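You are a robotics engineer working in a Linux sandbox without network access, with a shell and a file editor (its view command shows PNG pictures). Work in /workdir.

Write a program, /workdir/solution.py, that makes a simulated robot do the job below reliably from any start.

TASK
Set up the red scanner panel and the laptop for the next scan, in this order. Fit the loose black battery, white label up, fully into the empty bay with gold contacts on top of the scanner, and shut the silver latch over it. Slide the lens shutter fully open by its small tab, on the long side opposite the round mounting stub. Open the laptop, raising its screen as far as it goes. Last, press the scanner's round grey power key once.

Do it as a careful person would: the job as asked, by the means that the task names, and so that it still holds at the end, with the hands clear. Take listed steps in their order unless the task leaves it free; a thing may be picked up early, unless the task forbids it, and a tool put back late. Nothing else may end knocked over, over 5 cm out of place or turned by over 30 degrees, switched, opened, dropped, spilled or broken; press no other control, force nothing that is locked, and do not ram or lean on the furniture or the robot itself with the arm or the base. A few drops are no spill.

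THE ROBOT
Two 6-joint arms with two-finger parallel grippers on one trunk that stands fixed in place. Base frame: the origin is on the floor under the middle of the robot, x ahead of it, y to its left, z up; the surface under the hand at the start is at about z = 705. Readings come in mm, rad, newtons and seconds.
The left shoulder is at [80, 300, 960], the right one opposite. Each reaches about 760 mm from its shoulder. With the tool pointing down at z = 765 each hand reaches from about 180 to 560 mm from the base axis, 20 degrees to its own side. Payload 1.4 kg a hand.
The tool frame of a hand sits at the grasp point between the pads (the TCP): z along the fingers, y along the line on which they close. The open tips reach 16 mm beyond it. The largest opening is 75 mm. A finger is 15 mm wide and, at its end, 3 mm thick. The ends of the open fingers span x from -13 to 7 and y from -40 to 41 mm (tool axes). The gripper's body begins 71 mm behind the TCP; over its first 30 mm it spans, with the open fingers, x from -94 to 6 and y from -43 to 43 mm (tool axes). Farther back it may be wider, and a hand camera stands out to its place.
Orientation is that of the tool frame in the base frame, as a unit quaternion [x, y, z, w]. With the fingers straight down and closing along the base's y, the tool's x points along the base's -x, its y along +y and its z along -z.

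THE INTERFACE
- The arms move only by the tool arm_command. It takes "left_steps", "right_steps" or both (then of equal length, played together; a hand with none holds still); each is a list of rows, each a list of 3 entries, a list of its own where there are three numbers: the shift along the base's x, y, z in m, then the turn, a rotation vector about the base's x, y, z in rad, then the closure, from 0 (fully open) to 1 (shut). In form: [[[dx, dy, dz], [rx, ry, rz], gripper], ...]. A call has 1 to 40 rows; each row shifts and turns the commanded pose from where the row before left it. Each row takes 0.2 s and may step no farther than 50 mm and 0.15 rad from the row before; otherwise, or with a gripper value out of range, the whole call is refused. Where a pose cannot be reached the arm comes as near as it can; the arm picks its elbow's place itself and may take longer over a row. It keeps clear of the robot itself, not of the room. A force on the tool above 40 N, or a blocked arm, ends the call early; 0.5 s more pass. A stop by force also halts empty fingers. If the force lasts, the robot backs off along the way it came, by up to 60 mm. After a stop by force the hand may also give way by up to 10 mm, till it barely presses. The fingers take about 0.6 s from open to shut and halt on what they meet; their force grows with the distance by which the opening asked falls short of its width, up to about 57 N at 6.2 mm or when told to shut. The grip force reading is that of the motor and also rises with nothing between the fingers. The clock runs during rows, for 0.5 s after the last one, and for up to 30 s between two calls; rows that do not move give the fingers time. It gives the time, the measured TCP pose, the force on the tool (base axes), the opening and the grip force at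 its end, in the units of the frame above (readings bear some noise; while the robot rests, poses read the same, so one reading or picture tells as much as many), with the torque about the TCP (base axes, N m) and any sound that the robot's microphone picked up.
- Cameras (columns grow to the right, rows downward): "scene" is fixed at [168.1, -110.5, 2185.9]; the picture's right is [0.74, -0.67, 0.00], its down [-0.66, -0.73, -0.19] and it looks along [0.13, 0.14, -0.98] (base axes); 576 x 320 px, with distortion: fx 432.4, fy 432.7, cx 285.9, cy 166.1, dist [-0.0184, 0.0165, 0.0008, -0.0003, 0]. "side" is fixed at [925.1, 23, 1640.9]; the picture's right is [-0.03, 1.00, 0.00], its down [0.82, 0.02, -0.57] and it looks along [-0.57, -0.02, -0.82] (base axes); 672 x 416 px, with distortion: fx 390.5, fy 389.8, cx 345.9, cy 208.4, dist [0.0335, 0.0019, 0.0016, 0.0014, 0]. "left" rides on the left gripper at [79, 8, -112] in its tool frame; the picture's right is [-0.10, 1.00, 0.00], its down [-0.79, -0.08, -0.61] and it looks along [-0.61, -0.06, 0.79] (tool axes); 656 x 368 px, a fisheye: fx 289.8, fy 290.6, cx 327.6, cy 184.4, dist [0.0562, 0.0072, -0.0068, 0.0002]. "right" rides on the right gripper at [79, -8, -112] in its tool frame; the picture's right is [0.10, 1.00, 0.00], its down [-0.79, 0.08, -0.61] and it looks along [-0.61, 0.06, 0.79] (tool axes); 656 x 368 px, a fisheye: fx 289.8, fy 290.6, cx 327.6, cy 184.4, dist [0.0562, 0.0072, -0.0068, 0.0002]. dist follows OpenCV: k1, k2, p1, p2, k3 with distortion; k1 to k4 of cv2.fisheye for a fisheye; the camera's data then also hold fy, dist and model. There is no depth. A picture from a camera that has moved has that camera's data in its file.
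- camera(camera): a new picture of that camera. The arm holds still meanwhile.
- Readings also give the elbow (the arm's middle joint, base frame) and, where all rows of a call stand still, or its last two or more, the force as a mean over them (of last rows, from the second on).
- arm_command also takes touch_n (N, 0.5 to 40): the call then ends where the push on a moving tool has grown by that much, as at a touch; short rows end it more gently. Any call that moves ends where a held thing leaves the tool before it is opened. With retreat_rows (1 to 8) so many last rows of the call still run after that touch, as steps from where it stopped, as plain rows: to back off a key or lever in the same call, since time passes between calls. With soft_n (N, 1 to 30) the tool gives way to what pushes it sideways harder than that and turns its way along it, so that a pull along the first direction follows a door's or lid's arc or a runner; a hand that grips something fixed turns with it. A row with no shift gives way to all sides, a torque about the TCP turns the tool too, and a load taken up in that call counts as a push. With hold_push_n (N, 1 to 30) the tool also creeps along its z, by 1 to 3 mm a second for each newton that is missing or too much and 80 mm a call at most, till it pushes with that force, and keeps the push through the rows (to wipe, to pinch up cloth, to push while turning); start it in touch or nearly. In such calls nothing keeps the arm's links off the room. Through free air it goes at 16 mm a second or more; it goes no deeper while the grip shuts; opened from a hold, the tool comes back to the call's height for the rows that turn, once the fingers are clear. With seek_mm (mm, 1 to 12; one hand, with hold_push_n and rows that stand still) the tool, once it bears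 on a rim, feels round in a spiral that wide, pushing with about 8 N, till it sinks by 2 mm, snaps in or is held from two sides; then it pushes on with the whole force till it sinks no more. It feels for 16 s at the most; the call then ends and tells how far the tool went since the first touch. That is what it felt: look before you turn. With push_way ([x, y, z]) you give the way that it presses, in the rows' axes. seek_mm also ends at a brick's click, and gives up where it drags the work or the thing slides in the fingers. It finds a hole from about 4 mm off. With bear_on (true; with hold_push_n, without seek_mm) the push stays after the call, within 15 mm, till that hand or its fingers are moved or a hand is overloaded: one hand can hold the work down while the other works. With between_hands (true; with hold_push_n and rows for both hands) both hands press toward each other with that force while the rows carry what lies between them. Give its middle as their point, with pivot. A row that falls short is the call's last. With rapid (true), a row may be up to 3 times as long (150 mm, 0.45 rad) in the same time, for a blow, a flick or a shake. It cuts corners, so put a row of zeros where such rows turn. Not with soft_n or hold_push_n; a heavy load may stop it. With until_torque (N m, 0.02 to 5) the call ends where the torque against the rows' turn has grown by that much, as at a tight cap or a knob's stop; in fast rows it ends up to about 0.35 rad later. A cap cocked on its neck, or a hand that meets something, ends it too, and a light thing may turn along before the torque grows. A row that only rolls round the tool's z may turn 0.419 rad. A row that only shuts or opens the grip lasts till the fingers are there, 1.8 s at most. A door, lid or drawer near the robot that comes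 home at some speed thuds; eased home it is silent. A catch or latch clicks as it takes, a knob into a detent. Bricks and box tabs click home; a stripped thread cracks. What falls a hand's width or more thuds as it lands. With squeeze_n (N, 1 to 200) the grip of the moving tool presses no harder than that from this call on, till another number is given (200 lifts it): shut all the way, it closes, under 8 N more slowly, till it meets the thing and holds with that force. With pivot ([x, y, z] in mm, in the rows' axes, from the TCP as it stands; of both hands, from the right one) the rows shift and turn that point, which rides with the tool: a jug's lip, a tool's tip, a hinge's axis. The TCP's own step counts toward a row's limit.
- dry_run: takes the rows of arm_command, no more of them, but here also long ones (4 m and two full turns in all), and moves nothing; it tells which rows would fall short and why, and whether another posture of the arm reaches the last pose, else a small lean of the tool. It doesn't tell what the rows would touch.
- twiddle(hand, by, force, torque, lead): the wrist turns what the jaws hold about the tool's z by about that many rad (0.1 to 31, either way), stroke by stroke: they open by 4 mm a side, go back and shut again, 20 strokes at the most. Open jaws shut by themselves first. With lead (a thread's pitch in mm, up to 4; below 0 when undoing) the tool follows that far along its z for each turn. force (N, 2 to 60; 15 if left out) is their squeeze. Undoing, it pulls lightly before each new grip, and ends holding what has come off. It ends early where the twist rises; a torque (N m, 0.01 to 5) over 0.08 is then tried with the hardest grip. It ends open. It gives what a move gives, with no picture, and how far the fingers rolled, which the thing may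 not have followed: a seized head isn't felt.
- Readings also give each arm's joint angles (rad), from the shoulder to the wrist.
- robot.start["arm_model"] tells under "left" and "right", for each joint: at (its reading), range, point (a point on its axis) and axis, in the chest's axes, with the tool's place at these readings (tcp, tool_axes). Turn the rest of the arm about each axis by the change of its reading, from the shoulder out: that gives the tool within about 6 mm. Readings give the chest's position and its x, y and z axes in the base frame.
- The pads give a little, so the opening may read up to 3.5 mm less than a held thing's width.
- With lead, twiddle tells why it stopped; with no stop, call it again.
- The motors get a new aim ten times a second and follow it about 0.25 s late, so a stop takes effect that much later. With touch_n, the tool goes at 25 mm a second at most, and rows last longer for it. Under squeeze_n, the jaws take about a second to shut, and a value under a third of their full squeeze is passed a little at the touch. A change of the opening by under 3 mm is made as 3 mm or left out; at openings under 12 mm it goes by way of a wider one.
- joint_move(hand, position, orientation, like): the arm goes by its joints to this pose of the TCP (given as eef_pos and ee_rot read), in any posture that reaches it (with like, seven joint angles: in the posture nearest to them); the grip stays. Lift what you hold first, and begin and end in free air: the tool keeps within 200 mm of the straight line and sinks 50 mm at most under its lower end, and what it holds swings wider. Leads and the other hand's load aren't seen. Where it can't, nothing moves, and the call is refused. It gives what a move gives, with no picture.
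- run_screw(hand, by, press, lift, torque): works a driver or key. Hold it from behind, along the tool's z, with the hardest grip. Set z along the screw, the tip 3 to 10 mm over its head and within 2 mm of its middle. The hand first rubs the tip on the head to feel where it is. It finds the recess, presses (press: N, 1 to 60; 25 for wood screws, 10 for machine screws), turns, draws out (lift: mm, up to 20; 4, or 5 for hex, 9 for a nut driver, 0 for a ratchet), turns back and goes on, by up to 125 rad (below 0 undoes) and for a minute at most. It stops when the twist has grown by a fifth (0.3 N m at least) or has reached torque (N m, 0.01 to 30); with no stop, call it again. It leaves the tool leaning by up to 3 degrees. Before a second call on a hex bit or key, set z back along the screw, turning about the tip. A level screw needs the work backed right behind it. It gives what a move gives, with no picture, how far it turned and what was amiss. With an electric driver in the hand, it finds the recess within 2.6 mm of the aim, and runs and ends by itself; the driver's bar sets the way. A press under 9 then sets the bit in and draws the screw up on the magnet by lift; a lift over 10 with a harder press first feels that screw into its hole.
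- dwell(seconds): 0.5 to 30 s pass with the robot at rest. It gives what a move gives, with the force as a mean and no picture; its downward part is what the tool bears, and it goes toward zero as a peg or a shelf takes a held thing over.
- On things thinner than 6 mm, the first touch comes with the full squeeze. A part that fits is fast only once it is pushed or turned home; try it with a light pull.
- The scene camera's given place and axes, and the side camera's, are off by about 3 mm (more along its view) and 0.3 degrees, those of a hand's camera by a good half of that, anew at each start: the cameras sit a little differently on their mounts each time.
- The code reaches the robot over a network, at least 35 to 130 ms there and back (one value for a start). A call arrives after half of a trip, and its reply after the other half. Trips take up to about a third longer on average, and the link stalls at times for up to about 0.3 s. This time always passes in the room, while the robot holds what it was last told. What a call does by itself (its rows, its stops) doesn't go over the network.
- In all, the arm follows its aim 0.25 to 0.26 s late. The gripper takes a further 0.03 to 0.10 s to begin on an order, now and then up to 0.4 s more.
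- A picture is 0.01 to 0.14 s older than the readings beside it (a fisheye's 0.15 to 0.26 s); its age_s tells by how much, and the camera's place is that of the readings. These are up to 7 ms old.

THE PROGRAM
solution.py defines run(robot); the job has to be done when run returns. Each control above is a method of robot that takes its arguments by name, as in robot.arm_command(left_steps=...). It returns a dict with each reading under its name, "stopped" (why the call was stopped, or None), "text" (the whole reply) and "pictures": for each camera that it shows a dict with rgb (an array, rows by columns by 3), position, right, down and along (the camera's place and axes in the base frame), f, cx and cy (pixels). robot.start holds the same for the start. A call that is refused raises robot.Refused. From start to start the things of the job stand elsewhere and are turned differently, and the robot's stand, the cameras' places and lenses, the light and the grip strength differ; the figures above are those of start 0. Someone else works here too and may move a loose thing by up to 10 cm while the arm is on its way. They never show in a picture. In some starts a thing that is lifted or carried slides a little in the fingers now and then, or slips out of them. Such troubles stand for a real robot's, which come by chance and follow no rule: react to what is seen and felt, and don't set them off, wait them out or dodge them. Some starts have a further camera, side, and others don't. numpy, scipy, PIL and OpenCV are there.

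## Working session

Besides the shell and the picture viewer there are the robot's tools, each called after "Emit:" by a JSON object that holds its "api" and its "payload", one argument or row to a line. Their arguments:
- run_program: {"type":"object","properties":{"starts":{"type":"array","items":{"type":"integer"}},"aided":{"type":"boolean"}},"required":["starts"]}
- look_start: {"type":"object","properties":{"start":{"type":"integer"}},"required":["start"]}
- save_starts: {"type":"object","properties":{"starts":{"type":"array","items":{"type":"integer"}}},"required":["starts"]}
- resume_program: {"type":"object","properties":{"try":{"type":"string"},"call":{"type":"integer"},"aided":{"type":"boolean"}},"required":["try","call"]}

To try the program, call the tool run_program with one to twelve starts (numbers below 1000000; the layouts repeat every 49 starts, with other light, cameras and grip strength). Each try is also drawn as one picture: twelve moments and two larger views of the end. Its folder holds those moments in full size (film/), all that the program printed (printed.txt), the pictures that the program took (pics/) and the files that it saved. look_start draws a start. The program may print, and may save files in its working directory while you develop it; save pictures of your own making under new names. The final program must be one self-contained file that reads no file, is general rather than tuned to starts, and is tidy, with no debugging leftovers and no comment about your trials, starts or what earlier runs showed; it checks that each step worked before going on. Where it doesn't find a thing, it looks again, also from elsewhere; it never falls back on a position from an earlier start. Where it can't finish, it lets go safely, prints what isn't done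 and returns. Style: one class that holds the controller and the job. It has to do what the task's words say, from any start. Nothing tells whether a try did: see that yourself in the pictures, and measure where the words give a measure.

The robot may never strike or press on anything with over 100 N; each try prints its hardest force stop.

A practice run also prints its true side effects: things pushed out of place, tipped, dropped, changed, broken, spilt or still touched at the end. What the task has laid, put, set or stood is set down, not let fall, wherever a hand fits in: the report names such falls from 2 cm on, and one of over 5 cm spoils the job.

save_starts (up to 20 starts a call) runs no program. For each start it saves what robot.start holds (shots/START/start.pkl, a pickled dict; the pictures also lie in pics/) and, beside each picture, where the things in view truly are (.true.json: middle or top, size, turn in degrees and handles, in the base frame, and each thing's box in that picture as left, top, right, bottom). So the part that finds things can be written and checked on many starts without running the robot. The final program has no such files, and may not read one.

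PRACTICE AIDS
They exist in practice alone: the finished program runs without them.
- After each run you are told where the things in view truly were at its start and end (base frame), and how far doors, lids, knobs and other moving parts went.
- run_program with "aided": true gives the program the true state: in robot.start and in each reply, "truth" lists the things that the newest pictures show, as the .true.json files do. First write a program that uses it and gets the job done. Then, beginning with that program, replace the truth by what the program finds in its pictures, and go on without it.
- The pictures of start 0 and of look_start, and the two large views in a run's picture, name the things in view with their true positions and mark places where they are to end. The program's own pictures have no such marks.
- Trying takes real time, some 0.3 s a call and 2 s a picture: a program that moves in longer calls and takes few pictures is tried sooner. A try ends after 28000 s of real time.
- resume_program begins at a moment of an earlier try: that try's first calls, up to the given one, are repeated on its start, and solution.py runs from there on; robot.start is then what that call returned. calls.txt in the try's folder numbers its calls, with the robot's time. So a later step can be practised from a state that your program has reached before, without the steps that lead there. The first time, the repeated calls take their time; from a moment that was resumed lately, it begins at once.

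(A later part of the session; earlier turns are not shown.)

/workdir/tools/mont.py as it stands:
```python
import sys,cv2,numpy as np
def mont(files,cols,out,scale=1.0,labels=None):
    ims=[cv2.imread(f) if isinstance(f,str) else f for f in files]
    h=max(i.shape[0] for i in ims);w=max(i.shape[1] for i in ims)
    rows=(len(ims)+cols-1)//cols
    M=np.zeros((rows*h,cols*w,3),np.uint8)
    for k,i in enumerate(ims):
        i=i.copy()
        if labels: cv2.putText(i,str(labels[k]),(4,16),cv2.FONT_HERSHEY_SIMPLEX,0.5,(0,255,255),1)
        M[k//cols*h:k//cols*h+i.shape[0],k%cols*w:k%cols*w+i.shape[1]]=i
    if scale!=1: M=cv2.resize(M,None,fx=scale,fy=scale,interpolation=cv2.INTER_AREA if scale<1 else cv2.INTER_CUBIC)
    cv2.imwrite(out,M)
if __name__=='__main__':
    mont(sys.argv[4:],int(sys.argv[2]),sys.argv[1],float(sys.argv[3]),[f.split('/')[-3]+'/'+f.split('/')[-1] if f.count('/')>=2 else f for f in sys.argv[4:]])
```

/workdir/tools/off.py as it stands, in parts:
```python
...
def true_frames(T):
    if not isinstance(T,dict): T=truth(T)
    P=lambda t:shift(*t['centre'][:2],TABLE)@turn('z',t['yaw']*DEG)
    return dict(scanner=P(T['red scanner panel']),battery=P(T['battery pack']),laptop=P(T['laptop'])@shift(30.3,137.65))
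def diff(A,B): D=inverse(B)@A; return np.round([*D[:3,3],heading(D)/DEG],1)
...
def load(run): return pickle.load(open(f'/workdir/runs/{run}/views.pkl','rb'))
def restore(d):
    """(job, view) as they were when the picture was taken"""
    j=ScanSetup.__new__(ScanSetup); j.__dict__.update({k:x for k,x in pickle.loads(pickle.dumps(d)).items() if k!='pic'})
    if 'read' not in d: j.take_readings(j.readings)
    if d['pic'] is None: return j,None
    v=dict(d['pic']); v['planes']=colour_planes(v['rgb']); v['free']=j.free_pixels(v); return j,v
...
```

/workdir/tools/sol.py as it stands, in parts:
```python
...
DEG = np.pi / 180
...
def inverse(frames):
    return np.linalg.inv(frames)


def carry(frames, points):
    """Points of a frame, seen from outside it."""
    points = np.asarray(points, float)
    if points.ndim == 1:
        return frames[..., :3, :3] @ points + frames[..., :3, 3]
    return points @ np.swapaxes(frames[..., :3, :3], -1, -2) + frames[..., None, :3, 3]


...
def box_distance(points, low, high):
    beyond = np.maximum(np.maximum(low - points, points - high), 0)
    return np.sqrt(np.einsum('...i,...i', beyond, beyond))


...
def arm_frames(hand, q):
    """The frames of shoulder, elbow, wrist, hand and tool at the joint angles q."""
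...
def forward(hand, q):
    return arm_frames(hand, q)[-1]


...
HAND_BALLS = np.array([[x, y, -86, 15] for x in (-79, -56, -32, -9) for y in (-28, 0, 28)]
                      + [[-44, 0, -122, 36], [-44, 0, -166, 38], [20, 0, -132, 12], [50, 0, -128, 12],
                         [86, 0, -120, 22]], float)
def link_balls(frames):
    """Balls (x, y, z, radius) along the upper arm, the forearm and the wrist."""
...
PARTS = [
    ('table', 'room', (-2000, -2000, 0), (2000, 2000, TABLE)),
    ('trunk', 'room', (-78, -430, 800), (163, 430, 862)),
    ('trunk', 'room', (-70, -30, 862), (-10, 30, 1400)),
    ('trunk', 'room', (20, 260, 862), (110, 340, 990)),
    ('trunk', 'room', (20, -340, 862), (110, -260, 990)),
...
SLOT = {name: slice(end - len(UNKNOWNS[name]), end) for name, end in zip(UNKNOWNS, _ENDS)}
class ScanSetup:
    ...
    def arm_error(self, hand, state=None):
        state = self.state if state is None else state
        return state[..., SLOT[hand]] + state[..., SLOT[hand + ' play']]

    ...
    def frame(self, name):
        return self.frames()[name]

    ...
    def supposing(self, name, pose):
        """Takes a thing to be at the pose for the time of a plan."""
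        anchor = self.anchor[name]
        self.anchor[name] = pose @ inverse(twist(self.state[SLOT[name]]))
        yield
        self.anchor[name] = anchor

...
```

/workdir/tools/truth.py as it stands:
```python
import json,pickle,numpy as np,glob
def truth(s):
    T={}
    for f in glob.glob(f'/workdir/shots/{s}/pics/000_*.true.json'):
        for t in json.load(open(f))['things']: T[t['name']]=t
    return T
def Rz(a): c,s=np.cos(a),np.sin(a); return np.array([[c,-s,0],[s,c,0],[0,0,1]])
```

Emit:
{"api": "run_program", "payload": {
  "starts": [2,5,10,22,38,1]
}}

```text
start 2: the program ran to its end; ended at 365 s after 254 calls; force stops 3, the hardest at 40 N; side effects: none; picture: runs/022_start2/film.png
truly, at the start (base frame, mm): red scanner panel middle [351.0, -140.0, 755.0], turned 96.0 degrees; battery latch middle [300.0, -158.0, 811.0], turned to 90.0 degrees (shut 0.0, open 90.0); lens shutter middle [351.0, -14.0, 742.0], slid to 0.0 (shut 0.0, open 34.0); laptop lid middle [737.0, 190.0, 815.0], turned to 30.0 degrees (shut 0.0, open 110.0); scanner power key middle [477.0, -166.0, 775.0], slid to -0.0 (shut 0.0, open 2.0); scanner scan key middle [437.0, -171.0, 775.0], slid to -0.0 (shut 0.0, open 2.0); battery pack middle [300.0, 250.0, 720.0], turned -90.0 degrees; laptop space key middle [698.0, 246.0, 738.0], slid to -0.0 (shut 0.0, open 2.0); laptop middle [714.0, 218.0, 725.0], turned -87.0 degrees; laptop enter key middle [742.0, 110.0, 738.0], slid to -0.0 (shut 0.0, open 2.0)
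truly, at the end (base frame, mm): red scanner panel middle [351.0, -140.0, 755.0], turned 96.0 degrees; battery latch middle [272.0, -194.0, 811.0], turned to 0.0 degrees (shut 0.0, open 90.0); lens shutter middle [317.0, -18.0, 742.0], slid to 34.0 (shut 0.0, open 34.0); laptop lid middle [943.0, 209.0, 848.0], turned to 130.0 degrees (shut 0.0, open 110.0); scanner power key middle [477.0, -166.0, 775.0], slid to -0.0 (shut 0.0, open 2.0); battery pack middle [252.0, -196.0, 789.0], turned 96.0 degrees
truly, parts that move: battery latch turns from 0 (shut) to 90 (open) degrees: 90 at the start, -0 to 90 on the way, 0 at the end; lens shutter slides from 0 (shut) to 34 (open) mm: 0 at the start, 0 to 34 on the way, 34 at the end; laptop lid turns from 0 (shut) to 110 (open) degrees: 30 at the start, 28.9 to 130 on the way, 130 at the end; scanner power key slides from 0 (shut) to 2 (open) mm: -0 at the start, -0 to -0 on the way, -0 at the end; scanner scan key slides from 0 (shut) to 2 (open) mm: -0 at the start, -0 to -0 on the way, -0 at the end; laptop space key slides from 0 (shut) to 2 (open) mm: -0 at the start, -0 to -0 on the way, -0 at the end; laptop enter key slides from 0 (shut) to 2 (open) mm: -0 at the start, -0 to -0 on the way, -0 at the end; laptop escape key slides from 0 (shut) to 2 (open) mm: -0 at the start, -0 to -0 on the way, -0 at the end

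start 5: the program ran to its end; ended at 383 s after 289 calls; force stops 5, the hardest at 40 N; side effects: none; picture: runs/022_start5/film.png
truly, at the start (base frame, mm): red scanner panel middle [298.0, -113.0, 755.0], turned 1.0 degrees; battery latch middle [284.0, -61.0, 811.0], turned to 90.0 degrees (shut 0.0, open 90.0); lens shutter middle [423.0, -123.0, 742.0], slid to 0.0 (shut 0.0, open 34.0); laptop lid middle [687.0, 140.0, 815.0], turned to 30.0 degrees (shut 0.0, open 110.0); scanner power key middle [261.0, -236.0, 775.0], slid to -0.0 (shut 0.0, open 2.0); scanner scan key middle [260.0, -196.0, 775.0], slid to -0.0 (shut 0.0, open 2.0); battery pack middle [250.0, 200.0, 720.0], turned -90.0 degrees; laptop space key middle [648.0, 196.0, 738.0], slid to -0.0 (shut 0.0, open 2.0); laptop middle [664.0, 168.0, 725.0], turned -87.0 degrees; laptop escape key middle [738.0, 316.0, 738.0], slid to -0.0 (shut 0.0, open 2.0); laptop enter key middle [692.0, 60.0, 738.0], slid to -0.0 (shut 0.0, open 2.0); laptop cord middle [566.0, 431.0, 540.0]
truly, at the end (base frame, mm): red scanner panel middle [297.0, -113.0, 755.0], turned 1.0 degrees; battery latch middle [251.0, -29.0, 811.0], turned to 0.0 degrees (shut 0.0, open 90.0); lens shutter middle [423.0, -89.0, 742.0], slid to 34.0 (shut 0.0, open 34.0); laptop lid middle [885.0, 118.0, 848.0], turned to 130.0 degrees (shut 0.0, open 110.0); scanner power key middle [261.0, -236.0, 775.0], slid to -0.0 (shut 0.0, open 2.0); scanner scan key middle [260.0, -196.0, 775.0], slid to -0.0 (shut 0.0, open 2.0)
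truly, parts that move: battery latch turns from 0 (shut) to 90 (open) degrees: 90 at the start, -0 to 90 on the way, 0 at the end; lens shutter slides from 0 (shut) to 34 (open) mm: 0 at the start, 0 to 34 on the way, 34 at the end; laptop lid turns from 0 (shut) to 110 (open) degrees: 30 at the start, 28.3 to 130 on the way, 130 at the end; scanner power key slides from 0 (shut) to 2 (open) mm: -0 at the start, -0 to -0 on the way, -0 at the end; scanner scan key slides from 0 (shut) to 2 (open) mm: -0 at the start, -0 to -0 on the way, -0 at the end; laptop space key slides from 0 (shut) to 2 (open) mm: -0 at the start, -0 to -0 on the way, -0 at the end; laptop escape key slides from 0 (shut) to 2 (open) mm: -0 at the start, -0 to -0 on the way, -0 at the end; laptop enter key slides from 0 (shut) to 2 (open) mm: -0 at the start, -0 to -0 on the way, -0 at the end

start 10: the program ran to its end; ended at 285 s after 210 calls; force stops 0; side effects: none; picture: runs/022_start10/film.png
truly, at the start (base frame, mm): red scanner panel middle [375.0, 6.0, 755.0], turned 0.0 degrees; battery latch middle [363.0, 59.0, 811.0], turned to 90.0 degrees (shut 0.0, open 90.0); lens shutter middle [500.0, -7.0, 742.0], slid to 0.0 (shut 0.0, open 34.0); laptop lid middle [737.0, 140.0, 815.0], turned to 30.0 degrees (shut 0.0, open 110.0); scanner power key middle [335.0, -116.0, 775.0], slid to -0.0 (shut 0.0, open 2.0); battery pack middle [300.0, 200.0, 720.0], turned -90.0 degrees; scanner scan key middle [335.0, -76.0, 775.0], slid to -0.0 (shut 0.0, open 2.0); laptop space key middle [698.0, 196.0, 738.0], slid to -0.0 (shut 0.0, open 2.0); laptop middle [714.0, 168.0, 725.0], turned -87.0 degrees; laptop escape key middle [788.0, 316.0, 738.0], slid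 to -0.0 (shut 0.0, open 2.0); laptop cord middle [616.0, 431.0, 540.0]; laptop enter key middle [742.0, 60.0, 738.0], slid to -0.0 (shut 0.0, open 2.0)
truly, at the end (base frame, mm): red scanner panel middle [375.0, 6.0, 755.0], turned 0.0 degrees; battery latch middle [330.0, 91.0, 811.0], turned to 0.0 degrees (shut 0.0, open 90.0); lens shutter middle [500.0, 27.0, 742.0], slid to 34.0 (shut 0.0, open 34.0); laptop lid middle [726.0, 139.0, 793.0], turned to 19.9 degrees (shut 0.0, open 110.0); scanner power key middle [335.0, -116.0, 775.0], slid to -0.0 (shut 0.0, open 2.0)
truly, parts that move: battery latch turns from 0 (shut) to 90 (open) degrees: 90 at the start, -0 to 90 on the way, 0 at the end; lens shutter slides from 0 (shut) to 34 (open) mm: 0 at the start, 0 to 34 on the way, 34 at the end; laptop lid turns from 0 (shut) to 110 (open) degrees: 30 at the start, 19.9 to 30 on the way, 19.9 at the end; scanner power key slides from 0 (shut) to 2 (open) mm: -0 at the start, -0 to -0 on the way, -0 at the end; scanner scan key slides from 0 (shut) to 2 (open) mm: -0 at the start, -0 to -0 on the way, -0 at the end; laptop space key slides from 0 (shut) to 2 (open) mm: -0 at the start, -0 to -0 on the way, -0 at the end; laptop escape key slides from 0 (shut) to 2 (open) mm: -0 at the start, -0 to -0 on the way, -0 at the end; laptop enter key slides from 0 (shut) to 2 (open) mm: -0 at the start, -0 to -0 on the way, -0 at the end

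start 22: the program ran to its end; ended at 344 s after 246 calls; force stops 4, the hardest at 40 N; side effects: none; picture: runs/022_start22/film.png
truly, at the start (base frame, mm): red scanner panel middle [299.0, -51.0, 755.0], turned -22.0 degrees; battery latch middle [307.0, 2.0, 811.0], turned to 90.0 degrees (shut 0.0, open 90.0); lens shutter middle [410.0, -110.0, 742.0], slid to 0.0 (shut 0.0, open 34.0); laptop lid middle [737.0, 240.0, 815.0], turned to 30.0 degrees (shut 0.0, open 110.0); scanner power key middle [216.0, -149.0, 775.0], slid to -0.0 (shut 0.0, open 2.0); battery pack middle [300.0, 300.0, 720.0], turned -90.0 degrees; scanner scan key middle [231.0, -112.0, 775.0], slid to -0.0 (shut 0.0, open 2.0); laptop space key middle [698.0, 296.0, 738.0], slid to -0.0 (shut 0.0, open 2.0); laptop middle [714.0, 268.0, 725.0], turned -87.0 degrees; laptop enter key middle [742.0, 160.0, 738.0], slid to -0.0 (shut 0.0, open 2.0); laptop escape key middle [788.0, 416.0, 738.0], slid to -0.0 (shut 0.0, open 2.0)
truly, at the end (base frame, mm): red scanner panel middle [299.0, -51.0, 755.0], turned -22.0 degrees; battery latch middle [289.0, 44.0, 811.0], turned to 0.0 degrees (shut 0.0, open 90.0); lens shutter middle [423.0, -79.0, 742.0], slid to 33.6 (shut 0.0, open 34.0); laptop lid middle [918.0, 278.0, 848.0], turned to 130.0 degrees (shut 0.0, open 110.0); scanner power key middle [216.0, -149.0, 775.0], slid to -0.0 (shut 0.0, open 2.0)
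truly, parts that move: battery latch turns from 0 (shut) to 90 (open) degrees: 90 at the start, -0 to 90 on the way, 0 at the end; lens shutter slides from 0 (shut) to 34 (open) mm: 0 at the start, 0 to 34 on the way, 33.6 at the end; laptop lid turns from 0 (shut) to 110 (open) degrees: 30 at the start, 29.9 to 130 on the way, 130 at the end; scanner power key slides from 0 (shut) to 2 (open) mm: -0 at the start, -0 to -0 on the way, -0 at the end; scanner scan key slides from 0 (shut) to 2 (open) mm: -0 at the start, -0 to -0 on the way, -0 at the end; laptop space key slides from 0 (shut) to 2 (open) mm: -0 at the start, -0 to -0 on the way, -0 at the end; laptop enter key slides from 0 (shut) to 2 (open) mm: -0 at the start, -0 to -0 on the way, -0 at the end; laptop escape key slides from 0 (shut) to 2 (open) mm: -0 at the start, -0 to -0 on the way, -0 at the end

start 38: the program ran to its end; ended at 325 s after 233 calls; force stops 4, the hardest at 40 N; side effects: none; picture: runs/022_start38/film.png
truly, at the start (base frame, mm): red scanner panel middle [373.0, -55.0, 755.0], turned -12.0 degrees; battery latch middle [372.0, -1.0, 811.0], turned to 90.0 degrees (shut 0.0, open 90.0); lens shutter middle [493.0, -94.0, 742.0], slid to 0.0 (shut 0.0, open 34.0); laptop lid middle [737.0, 140.0, 815.0], turned to 30.0 degrees (shut 0.0, open 110.0); scanner power key middle [309.0, -166.0, 775.0], slid to -0.0 (shut 0.0, open 2.0); battery pack middle [300.0, 200.0, 720.0], turned -90.0 degrees; scanner scan key middle [317.0, -127.0, 775.0], slid to -0.0 (shut 0.0, open 2.0); laptop space key middle [698.0, 196.0, 738.0], slid to -0.0 (shut 0.0, open 2.0); laptop middle [714.0, 168.0, 725.0], turned -87.0 degrees; laptop escape key middle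 [788.0, 316.0, 738.0], slid to -0.0 (shut 0.0, open 2.0); laptop cord middle [616.0, 431.0, 540.0]; laptop enter key middle [742.0, 60.0, 738.0], slid to -0.0 (shut 0.0, open 2.0)
truly, at the end (base frame, mm): red scanner panel middle [373.0, -55.0, 755.0], turned -12.0 degrees; battery latch middle [347.0, 38.0, 811.0], turned to 0.0 degrees (shut 0.0, open 90.0); lens shutter middle [500.0, -61.0, 742.0], slid to 34.0 (shut 0.0, open 34.0); laptop lid middle [932.0, 162.0, 848.0], turned to 130.0 degrees (shut 0.0, open 110.0); scanner power key middle [309.0, -166.0, 775.0], slid to -0.0 (shut 0.0, open 2.0)
truly, parts that move: battery latch turns from 0 (shut) to 90 (open) degrees: 90 at the start, -0 to 90 on the way, 0 at the end; lens shutter slides from 0 (shut) to 34 (open) mm: 0 at the start, 0 to 34 on the way, 34 at the end; laptop lid turns from 0 (shut) to 110 (open) degrees: 30 at the start, 29 to 130 on the way, 130 at the end; scanner power key slides from 0 (shut) to 2 (open) mm: -0 at the start, -0 to -0 on the way, -0 at the end; scanner scan key slides from 0 (shut) to 2 (open) mm: -0 at the start, -0 to -0 on the way, -0 at the end; laptop space key slides from 0 (shut) to 2 (open) mm: -0 at the start, -0 to -0 on the way, -0 at the end; laptop escape key slides from 0 (shut) to 2 (open) mm: -0 at the start, -0 to -0 on the way, -0 at the end; laptop enter key slides from 0 (shut) to 2 (open) mm: -0 at the start, -0 to -0 on the way, -0 at the end

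start 1: the program ran to its end; ended at 367 s after 261 calls; force stops 3, the hardest at 40 N; side effects: none; picture: runs/022_start1/film.png
truly, at the start (base frame, mm): red scanner panel middle [310.0, -102.0, 755.0], turned 108.0 degrees; battery latch middle [264.0, -130.0, 811.0], turned to 90.0 degrees (shut 0.0, open 90.0); lens shutter middle [283.0, 21.0, 742.0], slid to 0.0 (shut 0.0, open 34.0); laptop lid middle [737.0, 140.0, 815.0], turned to 30.0 degrees (shut 0.0, open 110.0); scanner power key middle [438.0, -101.0, 775.0], slid to -0.0 (shut 0.0, open 2.0); scanner scan key middle [401.0, -114.0, 775.0], slid to -0.0 (shut 0.0, open 2.0); battery pack middle [300.0, 200.0, 720.0], turned -90.0 degrees; laptop space key middle [698.0, 196.0, 738.0], slid to -0.0 (shut 0.0, open 2.0); laptop middle [714.0, 168.0, 725.0], turned -87.0 degrees; laptop cord middle [616.0, 431.0, 540.0]; laptop enter key middle [742.0, 60.0, 738.0], slid to -0.0 (shut 0.0, open 2.0)
truly, at the end (base frame, mm): red scanner panel middle [310.0, -102.0, 755.0], turned 108.0 degrees; battery latch middle [244.0, -171.0, 811.0], turned to 0.0 degrees (shut 0.0, open 90.0); lens shutter middle [251.0, 11.0, 742.0], slid to 34.0 (shut 0.0, open 34.0); laptop lid middle [943.0, 157.0, 848.0], turned to 130.0 degrees (shut 0.0, open 110.0); scanner power key middle [438.0, -101.0, 775.0], slid to -0.0 (shut 0.0, open 2.0); battery pack middle [224.0, -177.0, 789.0], turned 108.0 degrees
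truly, parts that move: battery latch turns from 0 (shut) to 90 (open) degrees: 90 at the start, -0 to 90 on the way, 0 at the end; lens shutter slides from 0 (shut) to 34 (open) mm: 0 at the start, 0 to 34 on the way, 34 at the end; laptop lid turns from 0 (shut) to 110 (open) degrees: 30 at the start, 28.7 to 130 on the way, 130 at the end; scanner power key slides from 0 (shut) to 2 (open) mm: -0 at the start, -0 to -0 on the way, -0 at the end; scanner scan key slides from 0 (shut) to 2 (open) mm: -0 at the start, -0 to -0 on the way, -0 at the end; laptop space key slides from 0 (shut) to 2 (open) mm: -0 at the start, -0 to -0 on the way, -0 at the end; laptop enter key slides from 0 (shut) to 2 (open) mm: -0 at the start, -0 to -0 on the way, -0 at the end; laptop escape key slides from 0 (shut) to 2 (open) mm: -0 at the start, -0 to -0 on the way, -0 at the end
```

```bash
cd /workdir && W=150 tools/lg 022_start10 | head -60; for s in 2 5 22 38 1; do echo "== $s"; W=170 tools/lg 022_start$s | grep -v "see \|scan \|^pick\|^set down\|detect\|plan_drag" | head -30; done
```

```text
/workdir/runs/022_start10
  see 4 left ('scanner',) 0.42 10 False
pick right pitch 0 [ 0.  0. 28.] battery at [294.8 192.6 705.    0.    0.  -89.4]
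Mishap: a pose is out of reach
pick right pitch -10 [ 0.  0. 29.] battery at [298.3 202.4 705.2  -0.    0.  -90. ]
set down at [ 44.9 -30.2  71.3   0.    0.   45. ]
pick left pitch 10 [ 0.  0. 29.] battery at [ 4.216e+02 -2.050e+01  7.741e+02  6.000e-01 -7.000e-01  4.490e+01]
DONE fit the battery t117
latch 90 t150
DONE shut the latch t150
shutter 1.0 t177
shutter 1.0 t197
shutter 36.0 t222
DONE open the shutter t222
  scan lid False 0.48 31 value 30.0
  scan lid False 0.52 32 value 30.0
  scan lid False 0.56 36 value 25.0
  see 44 scene ('laptop',) 0.52 31 False
  see 44 side ('laptop',) 0.43 21 False
  see 44 scene ('laptop',) 0.52 31 False
  scan lid False 0.46 28 value 75.0
Mishap: the laptop is not to be seen
  scan lid False 0.42 27 value 30.0
  scan lid False 0.56 36 value 30.0
  scan lid False 0.58 37 value 25.0
  see 58 scene ('laptop',) 0.49 27 False
  see 58 side ('laptop',) 0.43 21 False
  see 58 scene ('laptop',) 0.49 27 False
  scan lid False 0.42 25 value 75.0
Mishap: the laptop is not to be seen
  scan lid False 0.59 38 value 30.0
  scan lid False 0.62 40 value 30.0
  scan lid False 0.55 35 value 25.0
  see 72 scene ('laptop',) 0.49 27 False
  see 72 side ('laptop',) 0.43 21 False
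  see 72 scene ('laptop',) 0.49 27 False
  scan lid False 0.45 27 value 75.0
Mishap: the laptop is not to be seen
Not done: open the laptop, press the power key
== 2
/workdir/runs/022_start2
DONE fit the battery t85
latch 92 t117
DONE shut the latch t117
shutter 34.5 t149
DONE open the shutter t149
lid 30.3 laptop [721.4 219.7 707.3  -0.   -0.  -87.4] t152
drag laptop left hold [-182.  -218.   170.3   -0.   156.1   89.6] load [  3.2 -12.    5. ] to [ 16.3 -34.4   0.    0.    0.   20.7] t152
dragged [ 16.6 -44.4  -0.9  -0.   -0.   15. ]; from home [ 16.6 -44.4  -0.9  -0.   -0.   15. ] t198
stroke left [29. 98.] [-124.  -242.    -6.1    3.5 -103.8 -145.7] t198
lid by tip 97.4 t241
lid 96.0 laptop [674.3 201.7 704.8  -0.    0.  -73.4] t247
stroke left [ 96. 133.] [-186.  -110.    -3.9   -4.    -3.4   -0.5] t247
  !! left 266.1 stopped in row 4 (left hand): the arm was blocked (hand on something outside); the commanded pose is now the measured one 
  !! left 269.9 stopped in row 13 (left hand): the arm was blocked (hand on something outside); the commanded pose is now the measured one 
lid by tip 130.0 t276
lid 129.0 laptop [676.7 204.7 704.5  -0.    0.  -74.4] t282
drag laptop left hold [-117.5 -299.9   26.8   12.9 -146.9  -93.6] load [ 0.  16.2  0. ] to [  4.9  41.2   0.    0.    0.  -13.6] t282
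  !! left 302.6 stopped in row 4 (left hand): the force on the tool passed its limit at 40 N (the readings are from after the stop); the commanded pose is now the measure
  !! left 309.3 stopped in row 3 (left hand): the force on the tool passed its limit at 40 N (the readings are from after the stop); the commanded pose is now the measure
  !! left 318.4 stopped in row 5 (left hand): the force on the tool passed its limit at 40 N (the readings are from after the stop); the commanded pose is now the measure
dragged [ -4.7  46.4   0.    0.    0.  -11.3]; from home [-4.8  5.1 -2.8 -0.  -0.   1.7] t339
DONE open the laptop t339
display [0.12 0.13 0.29] t359
DONE press the power key t359
All is done.
== 5
/workdir/runs/022_start5
DONE fit the battery t74
latch 90 t106
DONE shut the latch t106
shutter 33.5 t134
DONE open the shutter t134
lid 30.8 laptop [674.7 161.3 705.5  -0.   -0.  -87.9] t138
drag laptop left hold [-219.1 -263.9   31.3 -144.    31.9  -51.5] load [11.5 -4.7  0. ] to [20.2 -5.9  0.   0.   0.  11.3] t138
  !! left 168.3 stopped in row 9 (left hand): the arm was blocked (forearm on something outside); the commanded pose is now the measured one 
  !! left 170.8 stopped in row 10 (left hand): the arm was blocked (forearm on something outside); the commanded pose is now the measured one 
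dragged [115.5 -33.3  -0.9   0.    0.   20. ]; from home [115.5 -33.3  -0.9   0.    0.   20. ] t174
stroke left [ 32. 114.] [-186.  -242.    -6.     3.1  100.3  148.4] t174
lid by tip 112.2 t215
lid 110.3 laptop [634.7  45.2 704.    0.    0.  -70.7] t220
stroke left [110. 133.] [-186.  -170.    -3.7   -4.7   -0.7   -0.3] t220
lid by tip 131.8 t244
lid 129.4 laptop [628.4  48.1 703.8   0.   -0.  -72.9] t249
drag laptop left hold [-178.  -299.1   31.3  -71.6  137.6   61.3] load [-4.3 10.6  0. ] to [ -5.3  52.    0.    0.    0.  -32.4] t249
  !! left 268.3 stopped in row 3 (left hand): the force on the tool passed its limit at 40 N (the readings are from after the stop); the commanded pose is now the measure
dragged [-15.9  26.2   0.   -0.    0.   -7.5]; from home [ 86.3 -21.7  -1.7  -0.    0.    7.5] t284
drag laptop left hold [-177.5 -299.9   26.8   12.9 -146.9  -93.6] load [-4.3 10.6  0. ] to [ -6.7  31.5   0.    0.    0.  -19.8] t284
  !! left 302.8 stopped in row 4 (left hand): the force on the tool passed its limit at 40 N (the readings are from after the stop); the commanded pose is now the measure
  !! left 308.0 stopped in row 3 (left hand): the force on the tool passed its limit at 40 N (the readings are from after the stop); the commanded pose is now the measure
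  !! left 313.5 stopped in row 5 (left hand): the force on the tool passed its limit at 40 N (the readings are from after the stop); the commanded pose is now the measure
  !! left 318.5 stopped in row 3 (left hand): the force on the tool passed its limit at 40 N (the readings are from after the stop); the commanded pose is now the measure
dragged [-22.   34.1   0.2   0.   -0.   -9.1]; from home [59.9  9.1 -1.7 -0.   0.  -1.7] t324
drag laptop right hold [ 219.1 -258.9   31.3   30.1 -135.6  -30.9] load [-15.9   0.    0. ] to [-39.8   4.8   0.    0.    0.  -13.7] t324
dragged [-60.4 -15.7  -0.2  -0.    0.   -7.6]; from home [-1.  -4.9 -1.9 -0.   0.  -9.3] t365
DONE open the laptop t365
display [0.13 0.14 0.23] t379
== 22
/workdir/runs/022_start22
DONE fit the battery t59
latch 90 t97
DONE shut the latch t97
shutter 34.5 t134
DONE open the shutter t134
lid 30.4 laptop [714.9 267.1 704.8   0.    0.  -87.3] t140
drag laptop left hold [-182.  -217.8  170.7   -0.   156.2   89.5] load [  3.2 -12.    5. ] to [ 16.3 -34.4   0.    0.    0.   20.7] t140
dragged [ 18.4 -50.1  -0.2   0.   -0.   15.6]; from home [ 18.4 -50.1  -0.2   0.   -0.   15.6] t187
stroke left [30. 99.] [ -62.  -242.    -6.     2.4 -103.1 -146.7] t187
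lid by tip 98.8 t230
lid 97.3 laptop [659.8 241.3 703.4  -0.    0.  -72.1] t235
stroke left [ 97. 133.] [-186.  -110.    -5.6  -26.1  -26.7 -171. ] t235
  !! left 260.3 stopped in row 4 (left hand): the arm was blocked (hand on something outside); the commanded pose is now the measured one 
  !! left 264.0 stopped in row 13 (left hand): the arm was blocked (hand on something outside); the commanded pose is now the measured one 
lid by tip 129.5 t271
lid 128.9 laptop [663.2 244.5 702.9  -0.    0.  -73.5] t277
drag laptop left hold [ -62.5 -300.    26.8   12.9  146.9   93.6] load [-6.2 15.3  0. ] to [-12.3  48.    0.    0.    0.  -15.3] t277
  !! left 297.6 stopped in row 3 (left hand): the force on the tool passed its limit at 40 N (the readings are from after the stop); the commanded pose is now the measure
  !! left 302.4 stopped in row 4 (left hand): the force on the tool passed its limit at 40 N (the readings are from after the stop); the commanded pose is now the measure
  !! left 311.6 stopped in row 4 (left hand): the force on the tool passed its limit at 40 N (the readings are from after the stop); the commanded pose is now the measure
  !! left 316.4 stopped in row 4 (left hand): the force on the tool passed its limit at 40 N (the readings are from after the stop); the commanded pose is now the measure
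dragged [-10.3  29.4  -0.2  -0.   -0.   -6.8]; from home [  0.4 -19.7  -2.2  -0.    0.    7. ] t322
DONE open the laptop t322
display [0.11 0.14 0.22] t340
DONE press the power key t340
All is done.
== 38
/workdir/runs/022_start38
DONE fit the battery t48
latch 90 t79
DONE shut the latch t79
shutter 35.5 t115
DONE open the shutter t115
lid 30.5 laptop [722.1 166.2 705.2   0.    0.  -87.4] t120
drag laptop left hold [-182.  -217.6  171.1   -0.   156.3   89.3] load [  3.2 -12.    5. ] to [ 16.3 -34.4   0.    0.    0.   20.7] t120
dragged [ 15.4 -50.   -0.1  -0.    0.   15.5]; from home [ 15.4 -50.   -0.1  -0.    0.   15.5] t166
stroke left [29. 98.] [-124.  -242.    -6.1    2.7 -103.7 -146.1] t166
lid by tip 97.0 t208
lid 96.3 laptop [669.8 149.3 704.3   0.   -0.  -73.5] t214
stroke left [ 96. 133.] [-186.  -110.    -3.9   -3.7   -3.4   -0.5] t214
  !! left 240.3 stopped in row 6 (left hand): the arm was blocked (hand on something outside); the commanded pose is now the measured one 
  !! left 244.6 stopped in row 16 (left hand): the arm was blocked (hand on something outside); the commanded pose is now the measured one 
  !! left 248.5 stopped in row 14 (left hand): the arm was blocked (hand on something outside); the commanded pose is now the measured one 
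  !! left 252.0 stopped in row 12 (left hand): the arm was blocked (hand on something outside); the commanded pose is now the measured one 
lid by tip 125.2 t253
lid 128.9 laptop [673.3 154.3 704.1   0.   -0.  -74.9] t258
drag laptop left hold [-182.5 -300.    26.8   12.9  146.9   93.6] load [-4.3 10.6  0. ] to [ -6.7  31.5   0.    0.    0.  -19.8] t258
  !! left 277.5 stopped in row 4 (left hand): the force on the tool passed its limit at 40 N (the readings are from after the stop); the commanded pose is now the measure
  !! left 284.2 stopped in row 3 (left hand): the force on the tool passed its limit at 40 N (the readings are from after the stop); the commanded pose is now the measure
  !! left 289.9 stopped in row 3 (left hand): the force on the tool passed its limit at 40 N (the readings are from after the stop); the commanded pose is now the measure
  !! left 294.0 stopped in row 4 (left hand): the force on the tool passed its limit at 40 N (the readings are from after the stop); the commanded pose is now the measure
dragged [ -9.   35.9   0.1  -0.    0.  -10.8]; from home [-9.5 -9.9 -1.   0.   0.   1.8] t300
DONE open the laptop t300
display [0.12 0.14 0.23] t321
DONE press the power key t321
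All is done.
== 1
/workdir/runs/022_start1
DONE fit the battery t77
latch 92 t107
DONE shut the latch t107
  !! right 129.5 None 
  !! right 130.3 None 
  !! right 131.1 None 
  !! right 131.8 None 
shutter 34.5 t148
DONE open the shutter t148
lid 30.1 laptop [711.1 165.6 704.7  -0.   -0.  -87.5] t151
drag laptop left hold [-182.  -218.6  169.4   -0.   155.9   89.9] load [  3.2 -12.    5. ] to [ 12.4 -28.6   0.    0.    0.   16.9] t151
dragged [ 10.2 -39.   -0.1  -0.   -0.   12.2]; from home [ 10.2 -39.   -0.1  -0.   -0.   12.2] t194
stroke left [29. 93.] [-124.  -242.    -6.2    7.4 -103.5 -144.3] t194
lid by tip 92.3 t234
lid 91.0 laptop [670.9 154.4 704.   -0.   -0.  -76.6] t239
stroke left [ 91. 124.] [-186.  -135.    -4.4   -8.9   -6.6   -0.6] t239
lid by tip 123.7 t258
lid 123.7 laptop [670.5 154.8 703.9  -0.   -0.  -76.6] t264
stroke left [124. 133.] [-186.   -88.    -4.3    8.7   -5.8   -3.3] t264
lid by tip 131.3 t282
lid 129.0 laptop [671.1 155.8 703.9  -0.   -0.  -76.9] t287
drag laptop left hold [-122.5 -300.    26.8   12.9  146.9   93.6] load [ 0.  16.2  0. ] to [  3.6  35.4   0.    0.    0.  -11.6] t287
  !! left 303.2 stopped in row 3 (left hand): the force on the tool passed its limit at 40 N (the readings are from after the stop); the commanded pose is now the measure
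  !! left 312.4 stopped in row 6 (left hand): the force on the tool passed its limit at 40 N (the readings are from after the stop); the commanded pose is now the measure
  !! left 322.7 stopped in row 6 (left hand): the force on the tool passed its limit at 40 N (the readings are from after the stop); the commanded pose is now the measure
dragged [-2.9 38.6 -0.  -0.  -0.  -9.2]; from home [-4.5  1.7 -0.8  0.  -0.   1.4] t344
DONE open the laptop t344
display [0.11 0.13 0.25] t363
DONE press the power key t363
```

```bash
cd /workdir && tools/pr 022_start10 150 | sed -n '/DONE shut the latch/,/DONE open the shutter/p' | head -80; cat tools/off.py
```

```text
DONE shut the latch t150
  see 24 right ('scanner',) 0.93 64 True
  see 25 right ('scanner',) 0.91 42 True
push 0/3 of 43 0.0 N soft 4.9 w 0.0 r t168 err [  3.8 -11.   -3.9] [-0.4  1.3 -1.8] F [-8.9, -9.1, 3.0] w 0.0 43.8
push 0/3 of 43 2.1 N soft 4.7 w -0.4 r t169 err [ 2.7 -6.6  0.7] [ 1.4  1.8 -1.5] F [-5.3, -9.8, 0.4] w 0.0 44.6
push 0/3 of 43 4.2 N soft 4.6 w -0.3 r t170 err [ 1.  -3.7  4.3] [ 2.6  2.5 -1.4] F [-10.3, -12.2, 1.8] w 0.0 44.2
push 0/3 of 43 6.0 N soft 4.6 w 0.2 r t172 err [ 2.3 -1.3  4.9] [ 3.2  2.4 -1.6] F [3.7, -9.7, -0.3] w 0.0 43.8
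  see 26 right ('scanner',) 0.80 47 True
shutter 1.0 t177
  see 27 right ('scanner',) 0.97 64 True
  see 28 right ('scanner',) 0.90 38 True
push 0/3 of 41 0.0 N soft 4.9 w 0.0 r t187 err [ 6.1 -8.6 -1. ] [-0.2  0.6 -1.7] F [-3.5, -6.8, 2.3] w 0.0 44.1
push 0/3 of 41 2.1 N soft 4.8 w -0.1 r t188 err [ 5.2 -5.3  1.7] [ 1.1  1.  -1.7] F [-6.3, -9.4, 2.1] w 0.0 44.3
push 0/3 of 41 4.2 N soft 4.7 w 0.1 r t189 err [ 3.7 -2.   5.5] [ 2.5  1.7 -1.6] F [-8.9, -11.3, 1.3] w 0.0 44.0
push 2/3 of 41 6.0 N soft 4.7 w 0.7 r t191 err [ 6.  -1.2  4.4] [ 3.2  1.1 -1.8] F [-7.9, -11.3, 3.6] w 0.0 44.1
push 1/6 of 41 6.0 N soft 4.7 w 1.2 r t192 err [ 5.4 -0.9  4.5] [ 2.7  1.5 -1.8] F [-4.4, -11.4, 3.4] w 0.0 43.7
  see 29 right ('scanner',) 0.82 49 True
shutter 1.0 t197
  see 30 right ('scanner',) 0.97 67 True
  see 31 right ('scanner',) 0.93 43 True
push 0/3 of 41 0.0 N soft 4.9 w 0.0 r t207 err [ 3.6 -0.7  2.6] [ 0.1  0.1 -0.5] F [3.8, -2.6, -0.4] w 0.0 44.3
push 14/3 of 41 2.1 N soft 4.9 w 0.3 r t208 err [-1.8 -0.3  1.7] [ 0.6 -0.6  0.9] F [1.7, -1.6, 0.7] w 0.0 43.4
push 30/30 of 41 0.0 N soft 5.0 w 0.5 r t209 err [-4.2  0.4 -3.1] [-1.1  0.2  0.7] F [-8.0, -5.0, 2.2] w 0.0 43.9
push 33/33 of 41 0.0 N soft 5.0 w 0.1 r t210 err [-3.8  0.3 -5.5] [-1.2  0.9  0.4] F [6.5, 0.6, 0.0] w 0.0 43.7
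push 34/36 of 41 0.0 N soft 5.0 w -0.4 r t211 err [-3.6 -0.3 -7. ] [-1.2  1.   0.1] F [7.2, -0.1, -0.5] w 0.0 43.9
push 34/37 of 41 1.9 N soft 5.0 w -1.1 r t213 err [-2.7  0.6 -3.5] [-1.1  0.8  0.1] F [8.1, -2.3, -1.2] w 0.0 43.8
push 36/37 of 41 4.0 N soft 5.0 w -1.5 r t214 err [-1.1 -0.3  4.2] [-1.   0.4  0.3] F [5.7, -5.5, -1.9] w 0.0 43.8
push 35/39 of 41 4.2 N soft 5.1 w -1.1 r t216 err [-2.8  0.4 -3.1] [-1.4  0.8  0.1] F [-7.8, -10.1, 1.4] w 0.0 43.1
push 36/38 of 41 6.0 N soft 5.0 w -1.4 r t217 err [-3.   0.4 -5.2] [-1.1  0.5  0.2] F [5.4, -6.7, -1.9] w 0.0 43.9
  see 32 right ('scanner',) 0.78 47 True
shutter 36.0 t222
DONE open the shutter t222
import sys,pickle,time; sys.path.insert(0,'/workdir/tools')
from sol import *
import sol
from truth import truth
from mont import mont
class Fake:
    def __init__(s,start): s.start=start; s.pics=dict(start['pictures'])
    def camera(s,camera): return {'pictures':{camera:s.pics[camera]}}
def shot(s): return ScanSetup(Fake(pickle.load(open(f'/workdir/shots/{s}/start.pkl','rb'))))
def true_frames(T):
    if not isinstance(T,dict): T=truth(T)
    P=lambda t:shift(*t['centre'][:2],TABLE)@turn('z',t['yaw']*DEG)
    return dict(scanner=P(T['red scanner panel']),battery=P(T['battery pack']),laptop=P(T['laptop'])@shift(30.3,137.65))
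def diff(A,B): D=inverse(B)@A; return np.round([*D[:3,3],heading(D)/DEG],1)
def draw(j,view,names,k=1,g=0.6,crop=None):
    im=cv2.resize((255*(view['rgb'][...,::-1]/255.)**g*(0.75+0.25*view['free'][...,None])).astype(np.uint8),None,fx=k,fy=k,interpolation=cv2.INTER_CUBIC)
    for n in names:
        e,px,nn,sc=j.visible_edges(view,EDGES[n],j.state)
        if not len(e): continue
        off,c=find_edges(view,e['colour'],px,nn,np.full(len(e),2.5))
        for p,o,cc in zip(px,off,c): cv2.circle(im,np.int32(np.round(((p+.5)*k-.5)*8)).tolist(),9,(0,255,0) if cc>0.035 and abs(o)<1.5 else (255,80,0),-1,cv2.LINE_AA,3)
    return im
def load(run): return pickle.load(open(f'/workdir/runs/{run}/views.pkl','rb'))
def restore(d):
    """(job, view) as they were when the picture was taken"""
    j=ScanSetup.__new__(ScanSetup); j.__dict__.update({k:x for k,x in pickle.loads(pickle.dumps(d)).items() if k!='pic'})
    if 'read' not in d: j.take_readings(j.readings)
    if d['pic'] is None: return j,None
    v=dict(d['pic']); v['planes']=colour_planes(v['rgb']); v['free']=j.free_pixels(v); return j,v
def ortho(j,view,frame,o,ex,ey,ur,vr,k=5,g=0.45,step=10):
    us=np.arange(ur[0],ur[1],1/k); vs=np.arange(vr[1],vr[0],-1/k); U,W=np.meshgrid(us,vs)
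    P=np.array(o,float)+U[...,None]*np.array(ex,float)+W[...,None]*np.array(ey,float)
    im=cv2.remap(view['rgb'],project(view,carry(inverse(j.camera_frame(view))@frame,P.reshape(-1,3))).reshape(U.shape+(2,)).astype(np.float32),None,cv2.INTER_CUBIC)
    im=im[...,::-1].astype(np.float32); im=(255*np.clip(im/max(np.percentile(im,97),1),0,1)**g).astype(np.uint8).copy()
    for u in range(int(np.ceil(ur[0]/step))*step,int(ur[1]),step):
        x=int((u-ur[0])*k); cv2.putText(im,str(u),(x-10,im.shape[0]-4),0,0.35,(255,0,0))
        for w in range(int(np.ceil(vr[0]/step))*step,int(vr[1]),step): cv2.circle(im,(x,int((vr[1]-w)*k)),1,(0,255,0),-1)
    for w in range(int(np.ceil(vr[0]/step))*step,int(vr[1]),step): cv2.putText(im,str(w),(0,int((vr[1]-w)*k)+3),0,0.35,(255,0,0))
    return im
```

View /workdir/runs/022_start10/film.png

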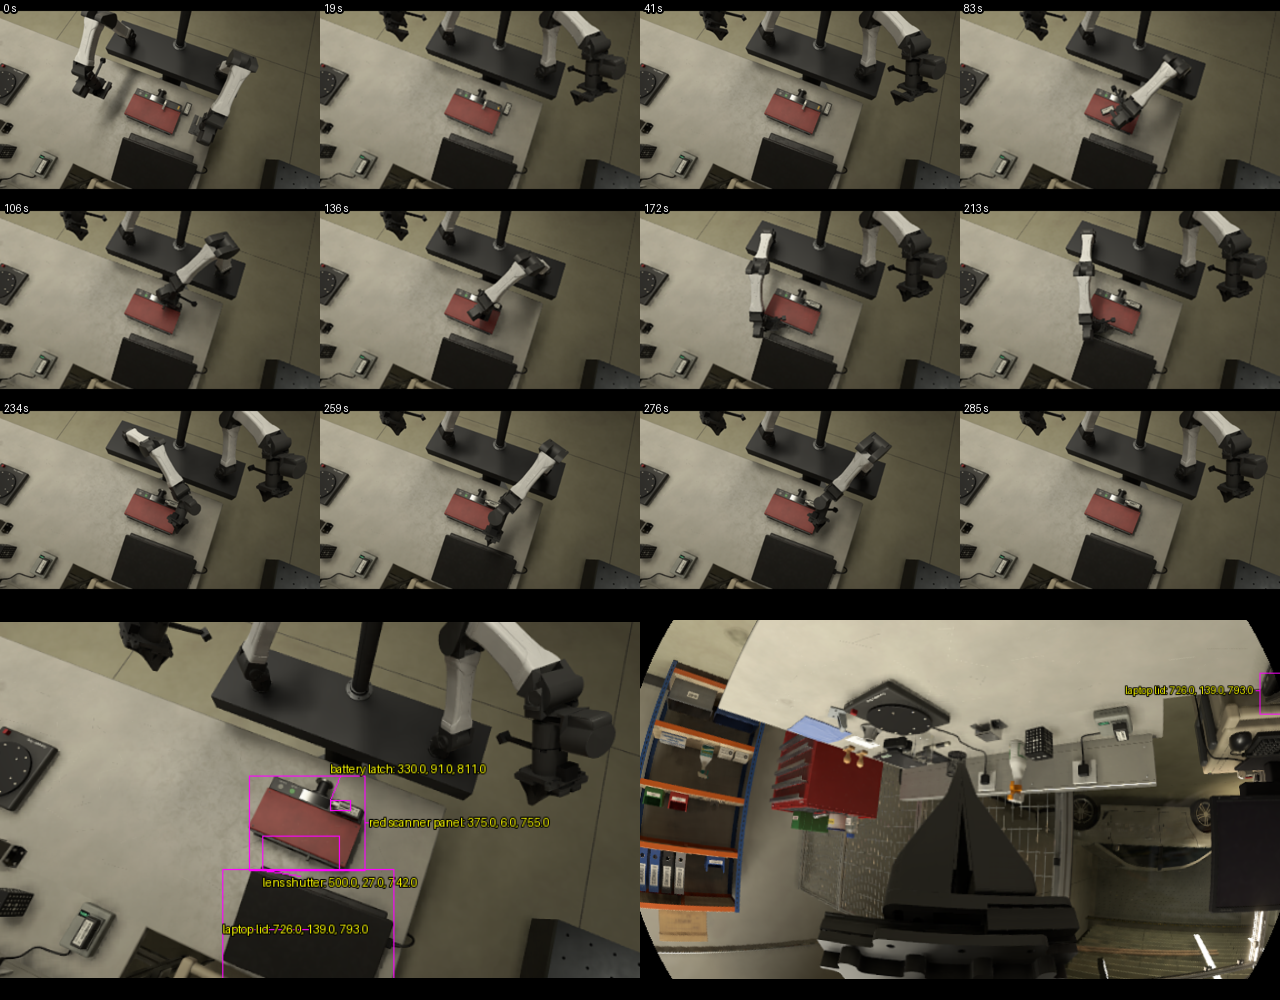

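```bash
cd /workdir && tools/py <<'E'
V=load('022_start10'); F=true_frames(10)
import pickle
T=pickle.load(open('/workdir/runs/022_start10/calls.pkl','rb'))
for i in (24,25,26,27,28,30,31):
    j,v=restore(V[i]); 
    print(i,V[i]['readings']['t'],v['name'],'laptop err',diff(j.frame('laptop'),F['laptop']),'scanner err',diff(j.frame('scanner'),F['scanner']), np.round(j.state[SLOT['right']]/DEG,1))
j,v=restore(V[25])
def gaps(j,q):
    arm=arm_frames('right',q); L=j.frame('lid'); part=[p for p in PARTS if p[0]=='lid'][0]
    c=carry(inverse(L)@arm[-1],HAND_BALLS[:,:3]); d=box_distance(c,part[2],part[3])-HAND_BALLS[:,3]
    lb=link_balls(arm); c2=carry(inverse(L),lb[:,:3]); d2=box_distance(c2,part[2],part[3])-lb[:,3]
    corner=carry(inverse(arm[-1])@L,[204,-270,8]) 
    return np.round(d.min(),1),d.argmin(),np.round(d2.min(),1),d2.argmin(),np.round(corner)
for h,t,aim,read,f,tq,w in T:
    if h=='right' and 155<t<176:
        q=read+j.arm_error('right'); a=gaps(j,q)
        with j.supposing('laptop',F['laptop']): b=gaps(j,q)
        print(t,np.round(forward('right',q)[:3,3]),a,b,np.round((aim-read)/DEG,1))
E
```

```text
24 160.1 right laptop err [ 0.2 11.  -0.1 -0.1] scanner err [ 7.6 -2.3 -0.7 -0.1] [-1.4  1.4 -2.7  2.3  0.  -2.8]
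25 161.6 right laptop err [ 0.4 10.7 -0.1 -0.1] scanner err [ 7.  -2.3 -1.1 -0.3] [-1.4  1.4 -2.7  2.3 -0.  -2.8]
26 176.6 right laptop err [ 0.5 10.6 -0.1 -0.1] scanner err [ 6.7 -2.4 -1.1 -0.3] [-1.4  1.3 -2.7  2.3 -0.1 -2.7]
27 179.1 right laptop err [ 0.7 10.4 -0.2 -0.1] scanner err [ 6.7 -3.5 -1.2 -0.5] [-1.4  1.3 -2.7  2.4 -0.1 -2.7]
28 181.7 right laptop err [ 0.7 10.5 -0.1 -0.1] scanner err [ 6.6 -3.1 -1.3 -0.4] [-1.4  1.3 -2.7  2.4 -0.1 -2.7]
30 199.3 right laptop err [ 0.8 10.3 -0.2 -0.1] scanner err [ 6.6 -4.1 -1.5 -0.7] [-1.4  1.3 -2.6  2.4 -0.2 -2.7]
31 202.9 right laptop err [ 0.8 10.3 -0.2 -0.1] scanner err [ 6.5 -3.7 -1.4 -0.6] [-1.4  1.3 -2.6  2.4 -0.1 -2.7]
155.7 [ 242. -475. 1077.] (np.float64(588.9), np.int64(11), np.float64(616.0), np.int64(0), array([ 97., 576., 145.])) (np.float64(581.3), np.int64(11), np.float64(606.3), np.int64(0), array([103., 568., 140.])) [-0.  -0.6 -0.  -0.2  0.3  0. ]
160.1 [519. -15. 806.] (np.float64(55.2), np.int64(5), np.float64(104.8), np.int64(8), array([ -55.,  104., -109.])) (np.float64(45.7), np.int64(5), np.float64(97.4), np.int64(8), array([ -51.,   94., -108.])) [ 0.2  0.8 -0.9  0.6  0.   0.5]
161.6 [518. -16. 778.] (np.float64(65.5), np.int64(12), np.float64(91.5), np.int64(8), array([ -40.,  108., -133.])) (np.float64(55.9), np.int64(12), np.float64(83.5), np.int64(8), array([ -36.,   98., -132.])) [ 0.3  0.6  0.7 -0.6  0.1  0.6]
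163.0 [519. -16. 760.] (np.float64(69.4), np.int64(12), np.float64(85.2), np.int64(8), array([ -31.,  110., -147.])) (np.float64(60.3), np.int64(12), np.float64(77.1), np.int64(8), array([ -27.,  101., -146.])) [ 0.5  1.1  0.8 -0.8  0.3  0.6]
164.0 [516. -17. 751.] (np.float64(72.0), np.int64(13), np.float64(83.9), np.int64(8), array([ -26.,  114., -155.])) (np.float64(63.3), np.int64(13), np.float64(75.5), np.int64(8), array([ -22.,  104., -154.])) [ 0.8  1.   0.2 -0.2  0.4  0.5]
165.0 [513. -19. 754.] (np.float64(71.7), np.int64(13), np.float64(83.7), np.int64(8), array([ -26.,  113., -156.])) (np.float64(63.0), np.int64(13), np.float64(75.4), np.int64(8), array([ -22.,  103., -155.])) [ 0.9  0.3  0.5 -1.9  0.3  0.3]
166.4 [519. -16. 751.] (np.float64(69.2), np.int64(13), np.float64(81.2), np.int64(8), array([ -23.,  110., -156.])) (np.float64(60.5), np.int64(13), np.float64(72.8), np.int64(8), array([ -20.,  101., -155.])) [ 2.3  0.7 -0.4 -2.7  0.1  0.5]
167.8 [521. -14. 751.] (np.float64(67.2), np.int64(13), np.float64(79.2), np.int64(8), array([ -23.,  109., -157.])) (np.float64(58.5), np.int64(13), np.float64(70.8), np.int64(8), array([ -20.,   99., -157.])) [ 3.9  0.5 -0.8 -3.1  0.   0.2]
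169.2 [520. -10. 755.] (np.float64(66.6), np.int64(13), np.float64(78.9), np.int64(8), array([ -25.,  108., -156.])) (np.float64(57.9), np.int64(13), np.float64(70.5), np.int64(8), array([ -21.,   98., -155.])) [ 4.5 -0.6 -0.8 -4.2 -0.2  0.4]
170.5 [518.  -7. 759.] (np.float64(66.3), np.int64(13), np.float64(78.7), np.int64(8), array([ -25.,  108., -156.])) (np.float64(57.5), np.int64(13), np.float64(70.3), np.int64(8), array([ -22.,   98., -155.])) [ 5.2 -1.  -0.5 -5.6 -0.3  0.6]
171.7 [519.  -5. 760.] (np.float64(65.3), np.int64(13), np.float64(77.8), np.int64(8), array([ -25.,  107., -156.])) (np.float64(56.5), np.int64(13), np.float64(69.4), np.int64(8), array([ -22.,   97., -155.])) [ 5.7 -0.8 -0.5 -5.6 -0.5  0.3]
173.2 [521. -10. 758.] (np.float64(66.7), np.int64(13), np.float64(78.3), np.int64(8), array([ -19.,  107., -154.])) (np.float64(58.3), np.int64(13), np.float64(70.2), np.int64(8), array([ -15.,   97., -153.])) [ 0.6 -0.5  0.8 -0.7  0.1  0.2]
175.2 [520. -17. 800.] (np.float64(59.8), np.int64(8), np.float64(98.3), np.int64(8), array([ -37.,  105., -116.])) (np.float64(49.8), np.int64(8), np.float64(90.9), np.int64(8), array([ -33.,   96., -116.])) [ 0.3 -1.9  1.  -0.6  0.   0.4]
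```

```bash
cd /workdir && ls runs/022_start10/film runs/022_start10/pics | head -40; python3 -c "
from PIL import Image; import glob
print([Image.open(f).size for f in sorted(glob.glob('runs/022_start10/film/*'))][:3])"; grep -n "^ *1[0-9][0-9]" runs/022_start10/calls.txt | head -5 | cut -c1-150
```

```text
runs/022_start10/film:
00_0s.png
01_19s.png
02_41s.png
03_83s.png
04_106s.png
05_136s.png
06_172s.png
07_213s.png
08_234s.png
09_259s.png
10_276s.png
11_285s.png

runs/022_start10/pics:
000_left.json
000_left.png
000_right.json
000_right.png
000_scene.json
000_scene.png
000_side.json
000_side.png
006_scene.json
006_scene.png
007_side.json
007_side.png
008_scene.json
008_scene.png
009_side.json
009_side.png
011_left.json
011_left.png
015_right.json
015_right.png
020_right.json
020_right.png
024_scene.json
024_scene.png
025_side.json
[(640, 400), (640, 400), (640, 400)]
100:100 164.0 s arm_command
101:101 165.0 s arm_command
102:102 166.4 s arm_command
103:103 167.8 s arm_command
104:104 169.2 s arm_command
```

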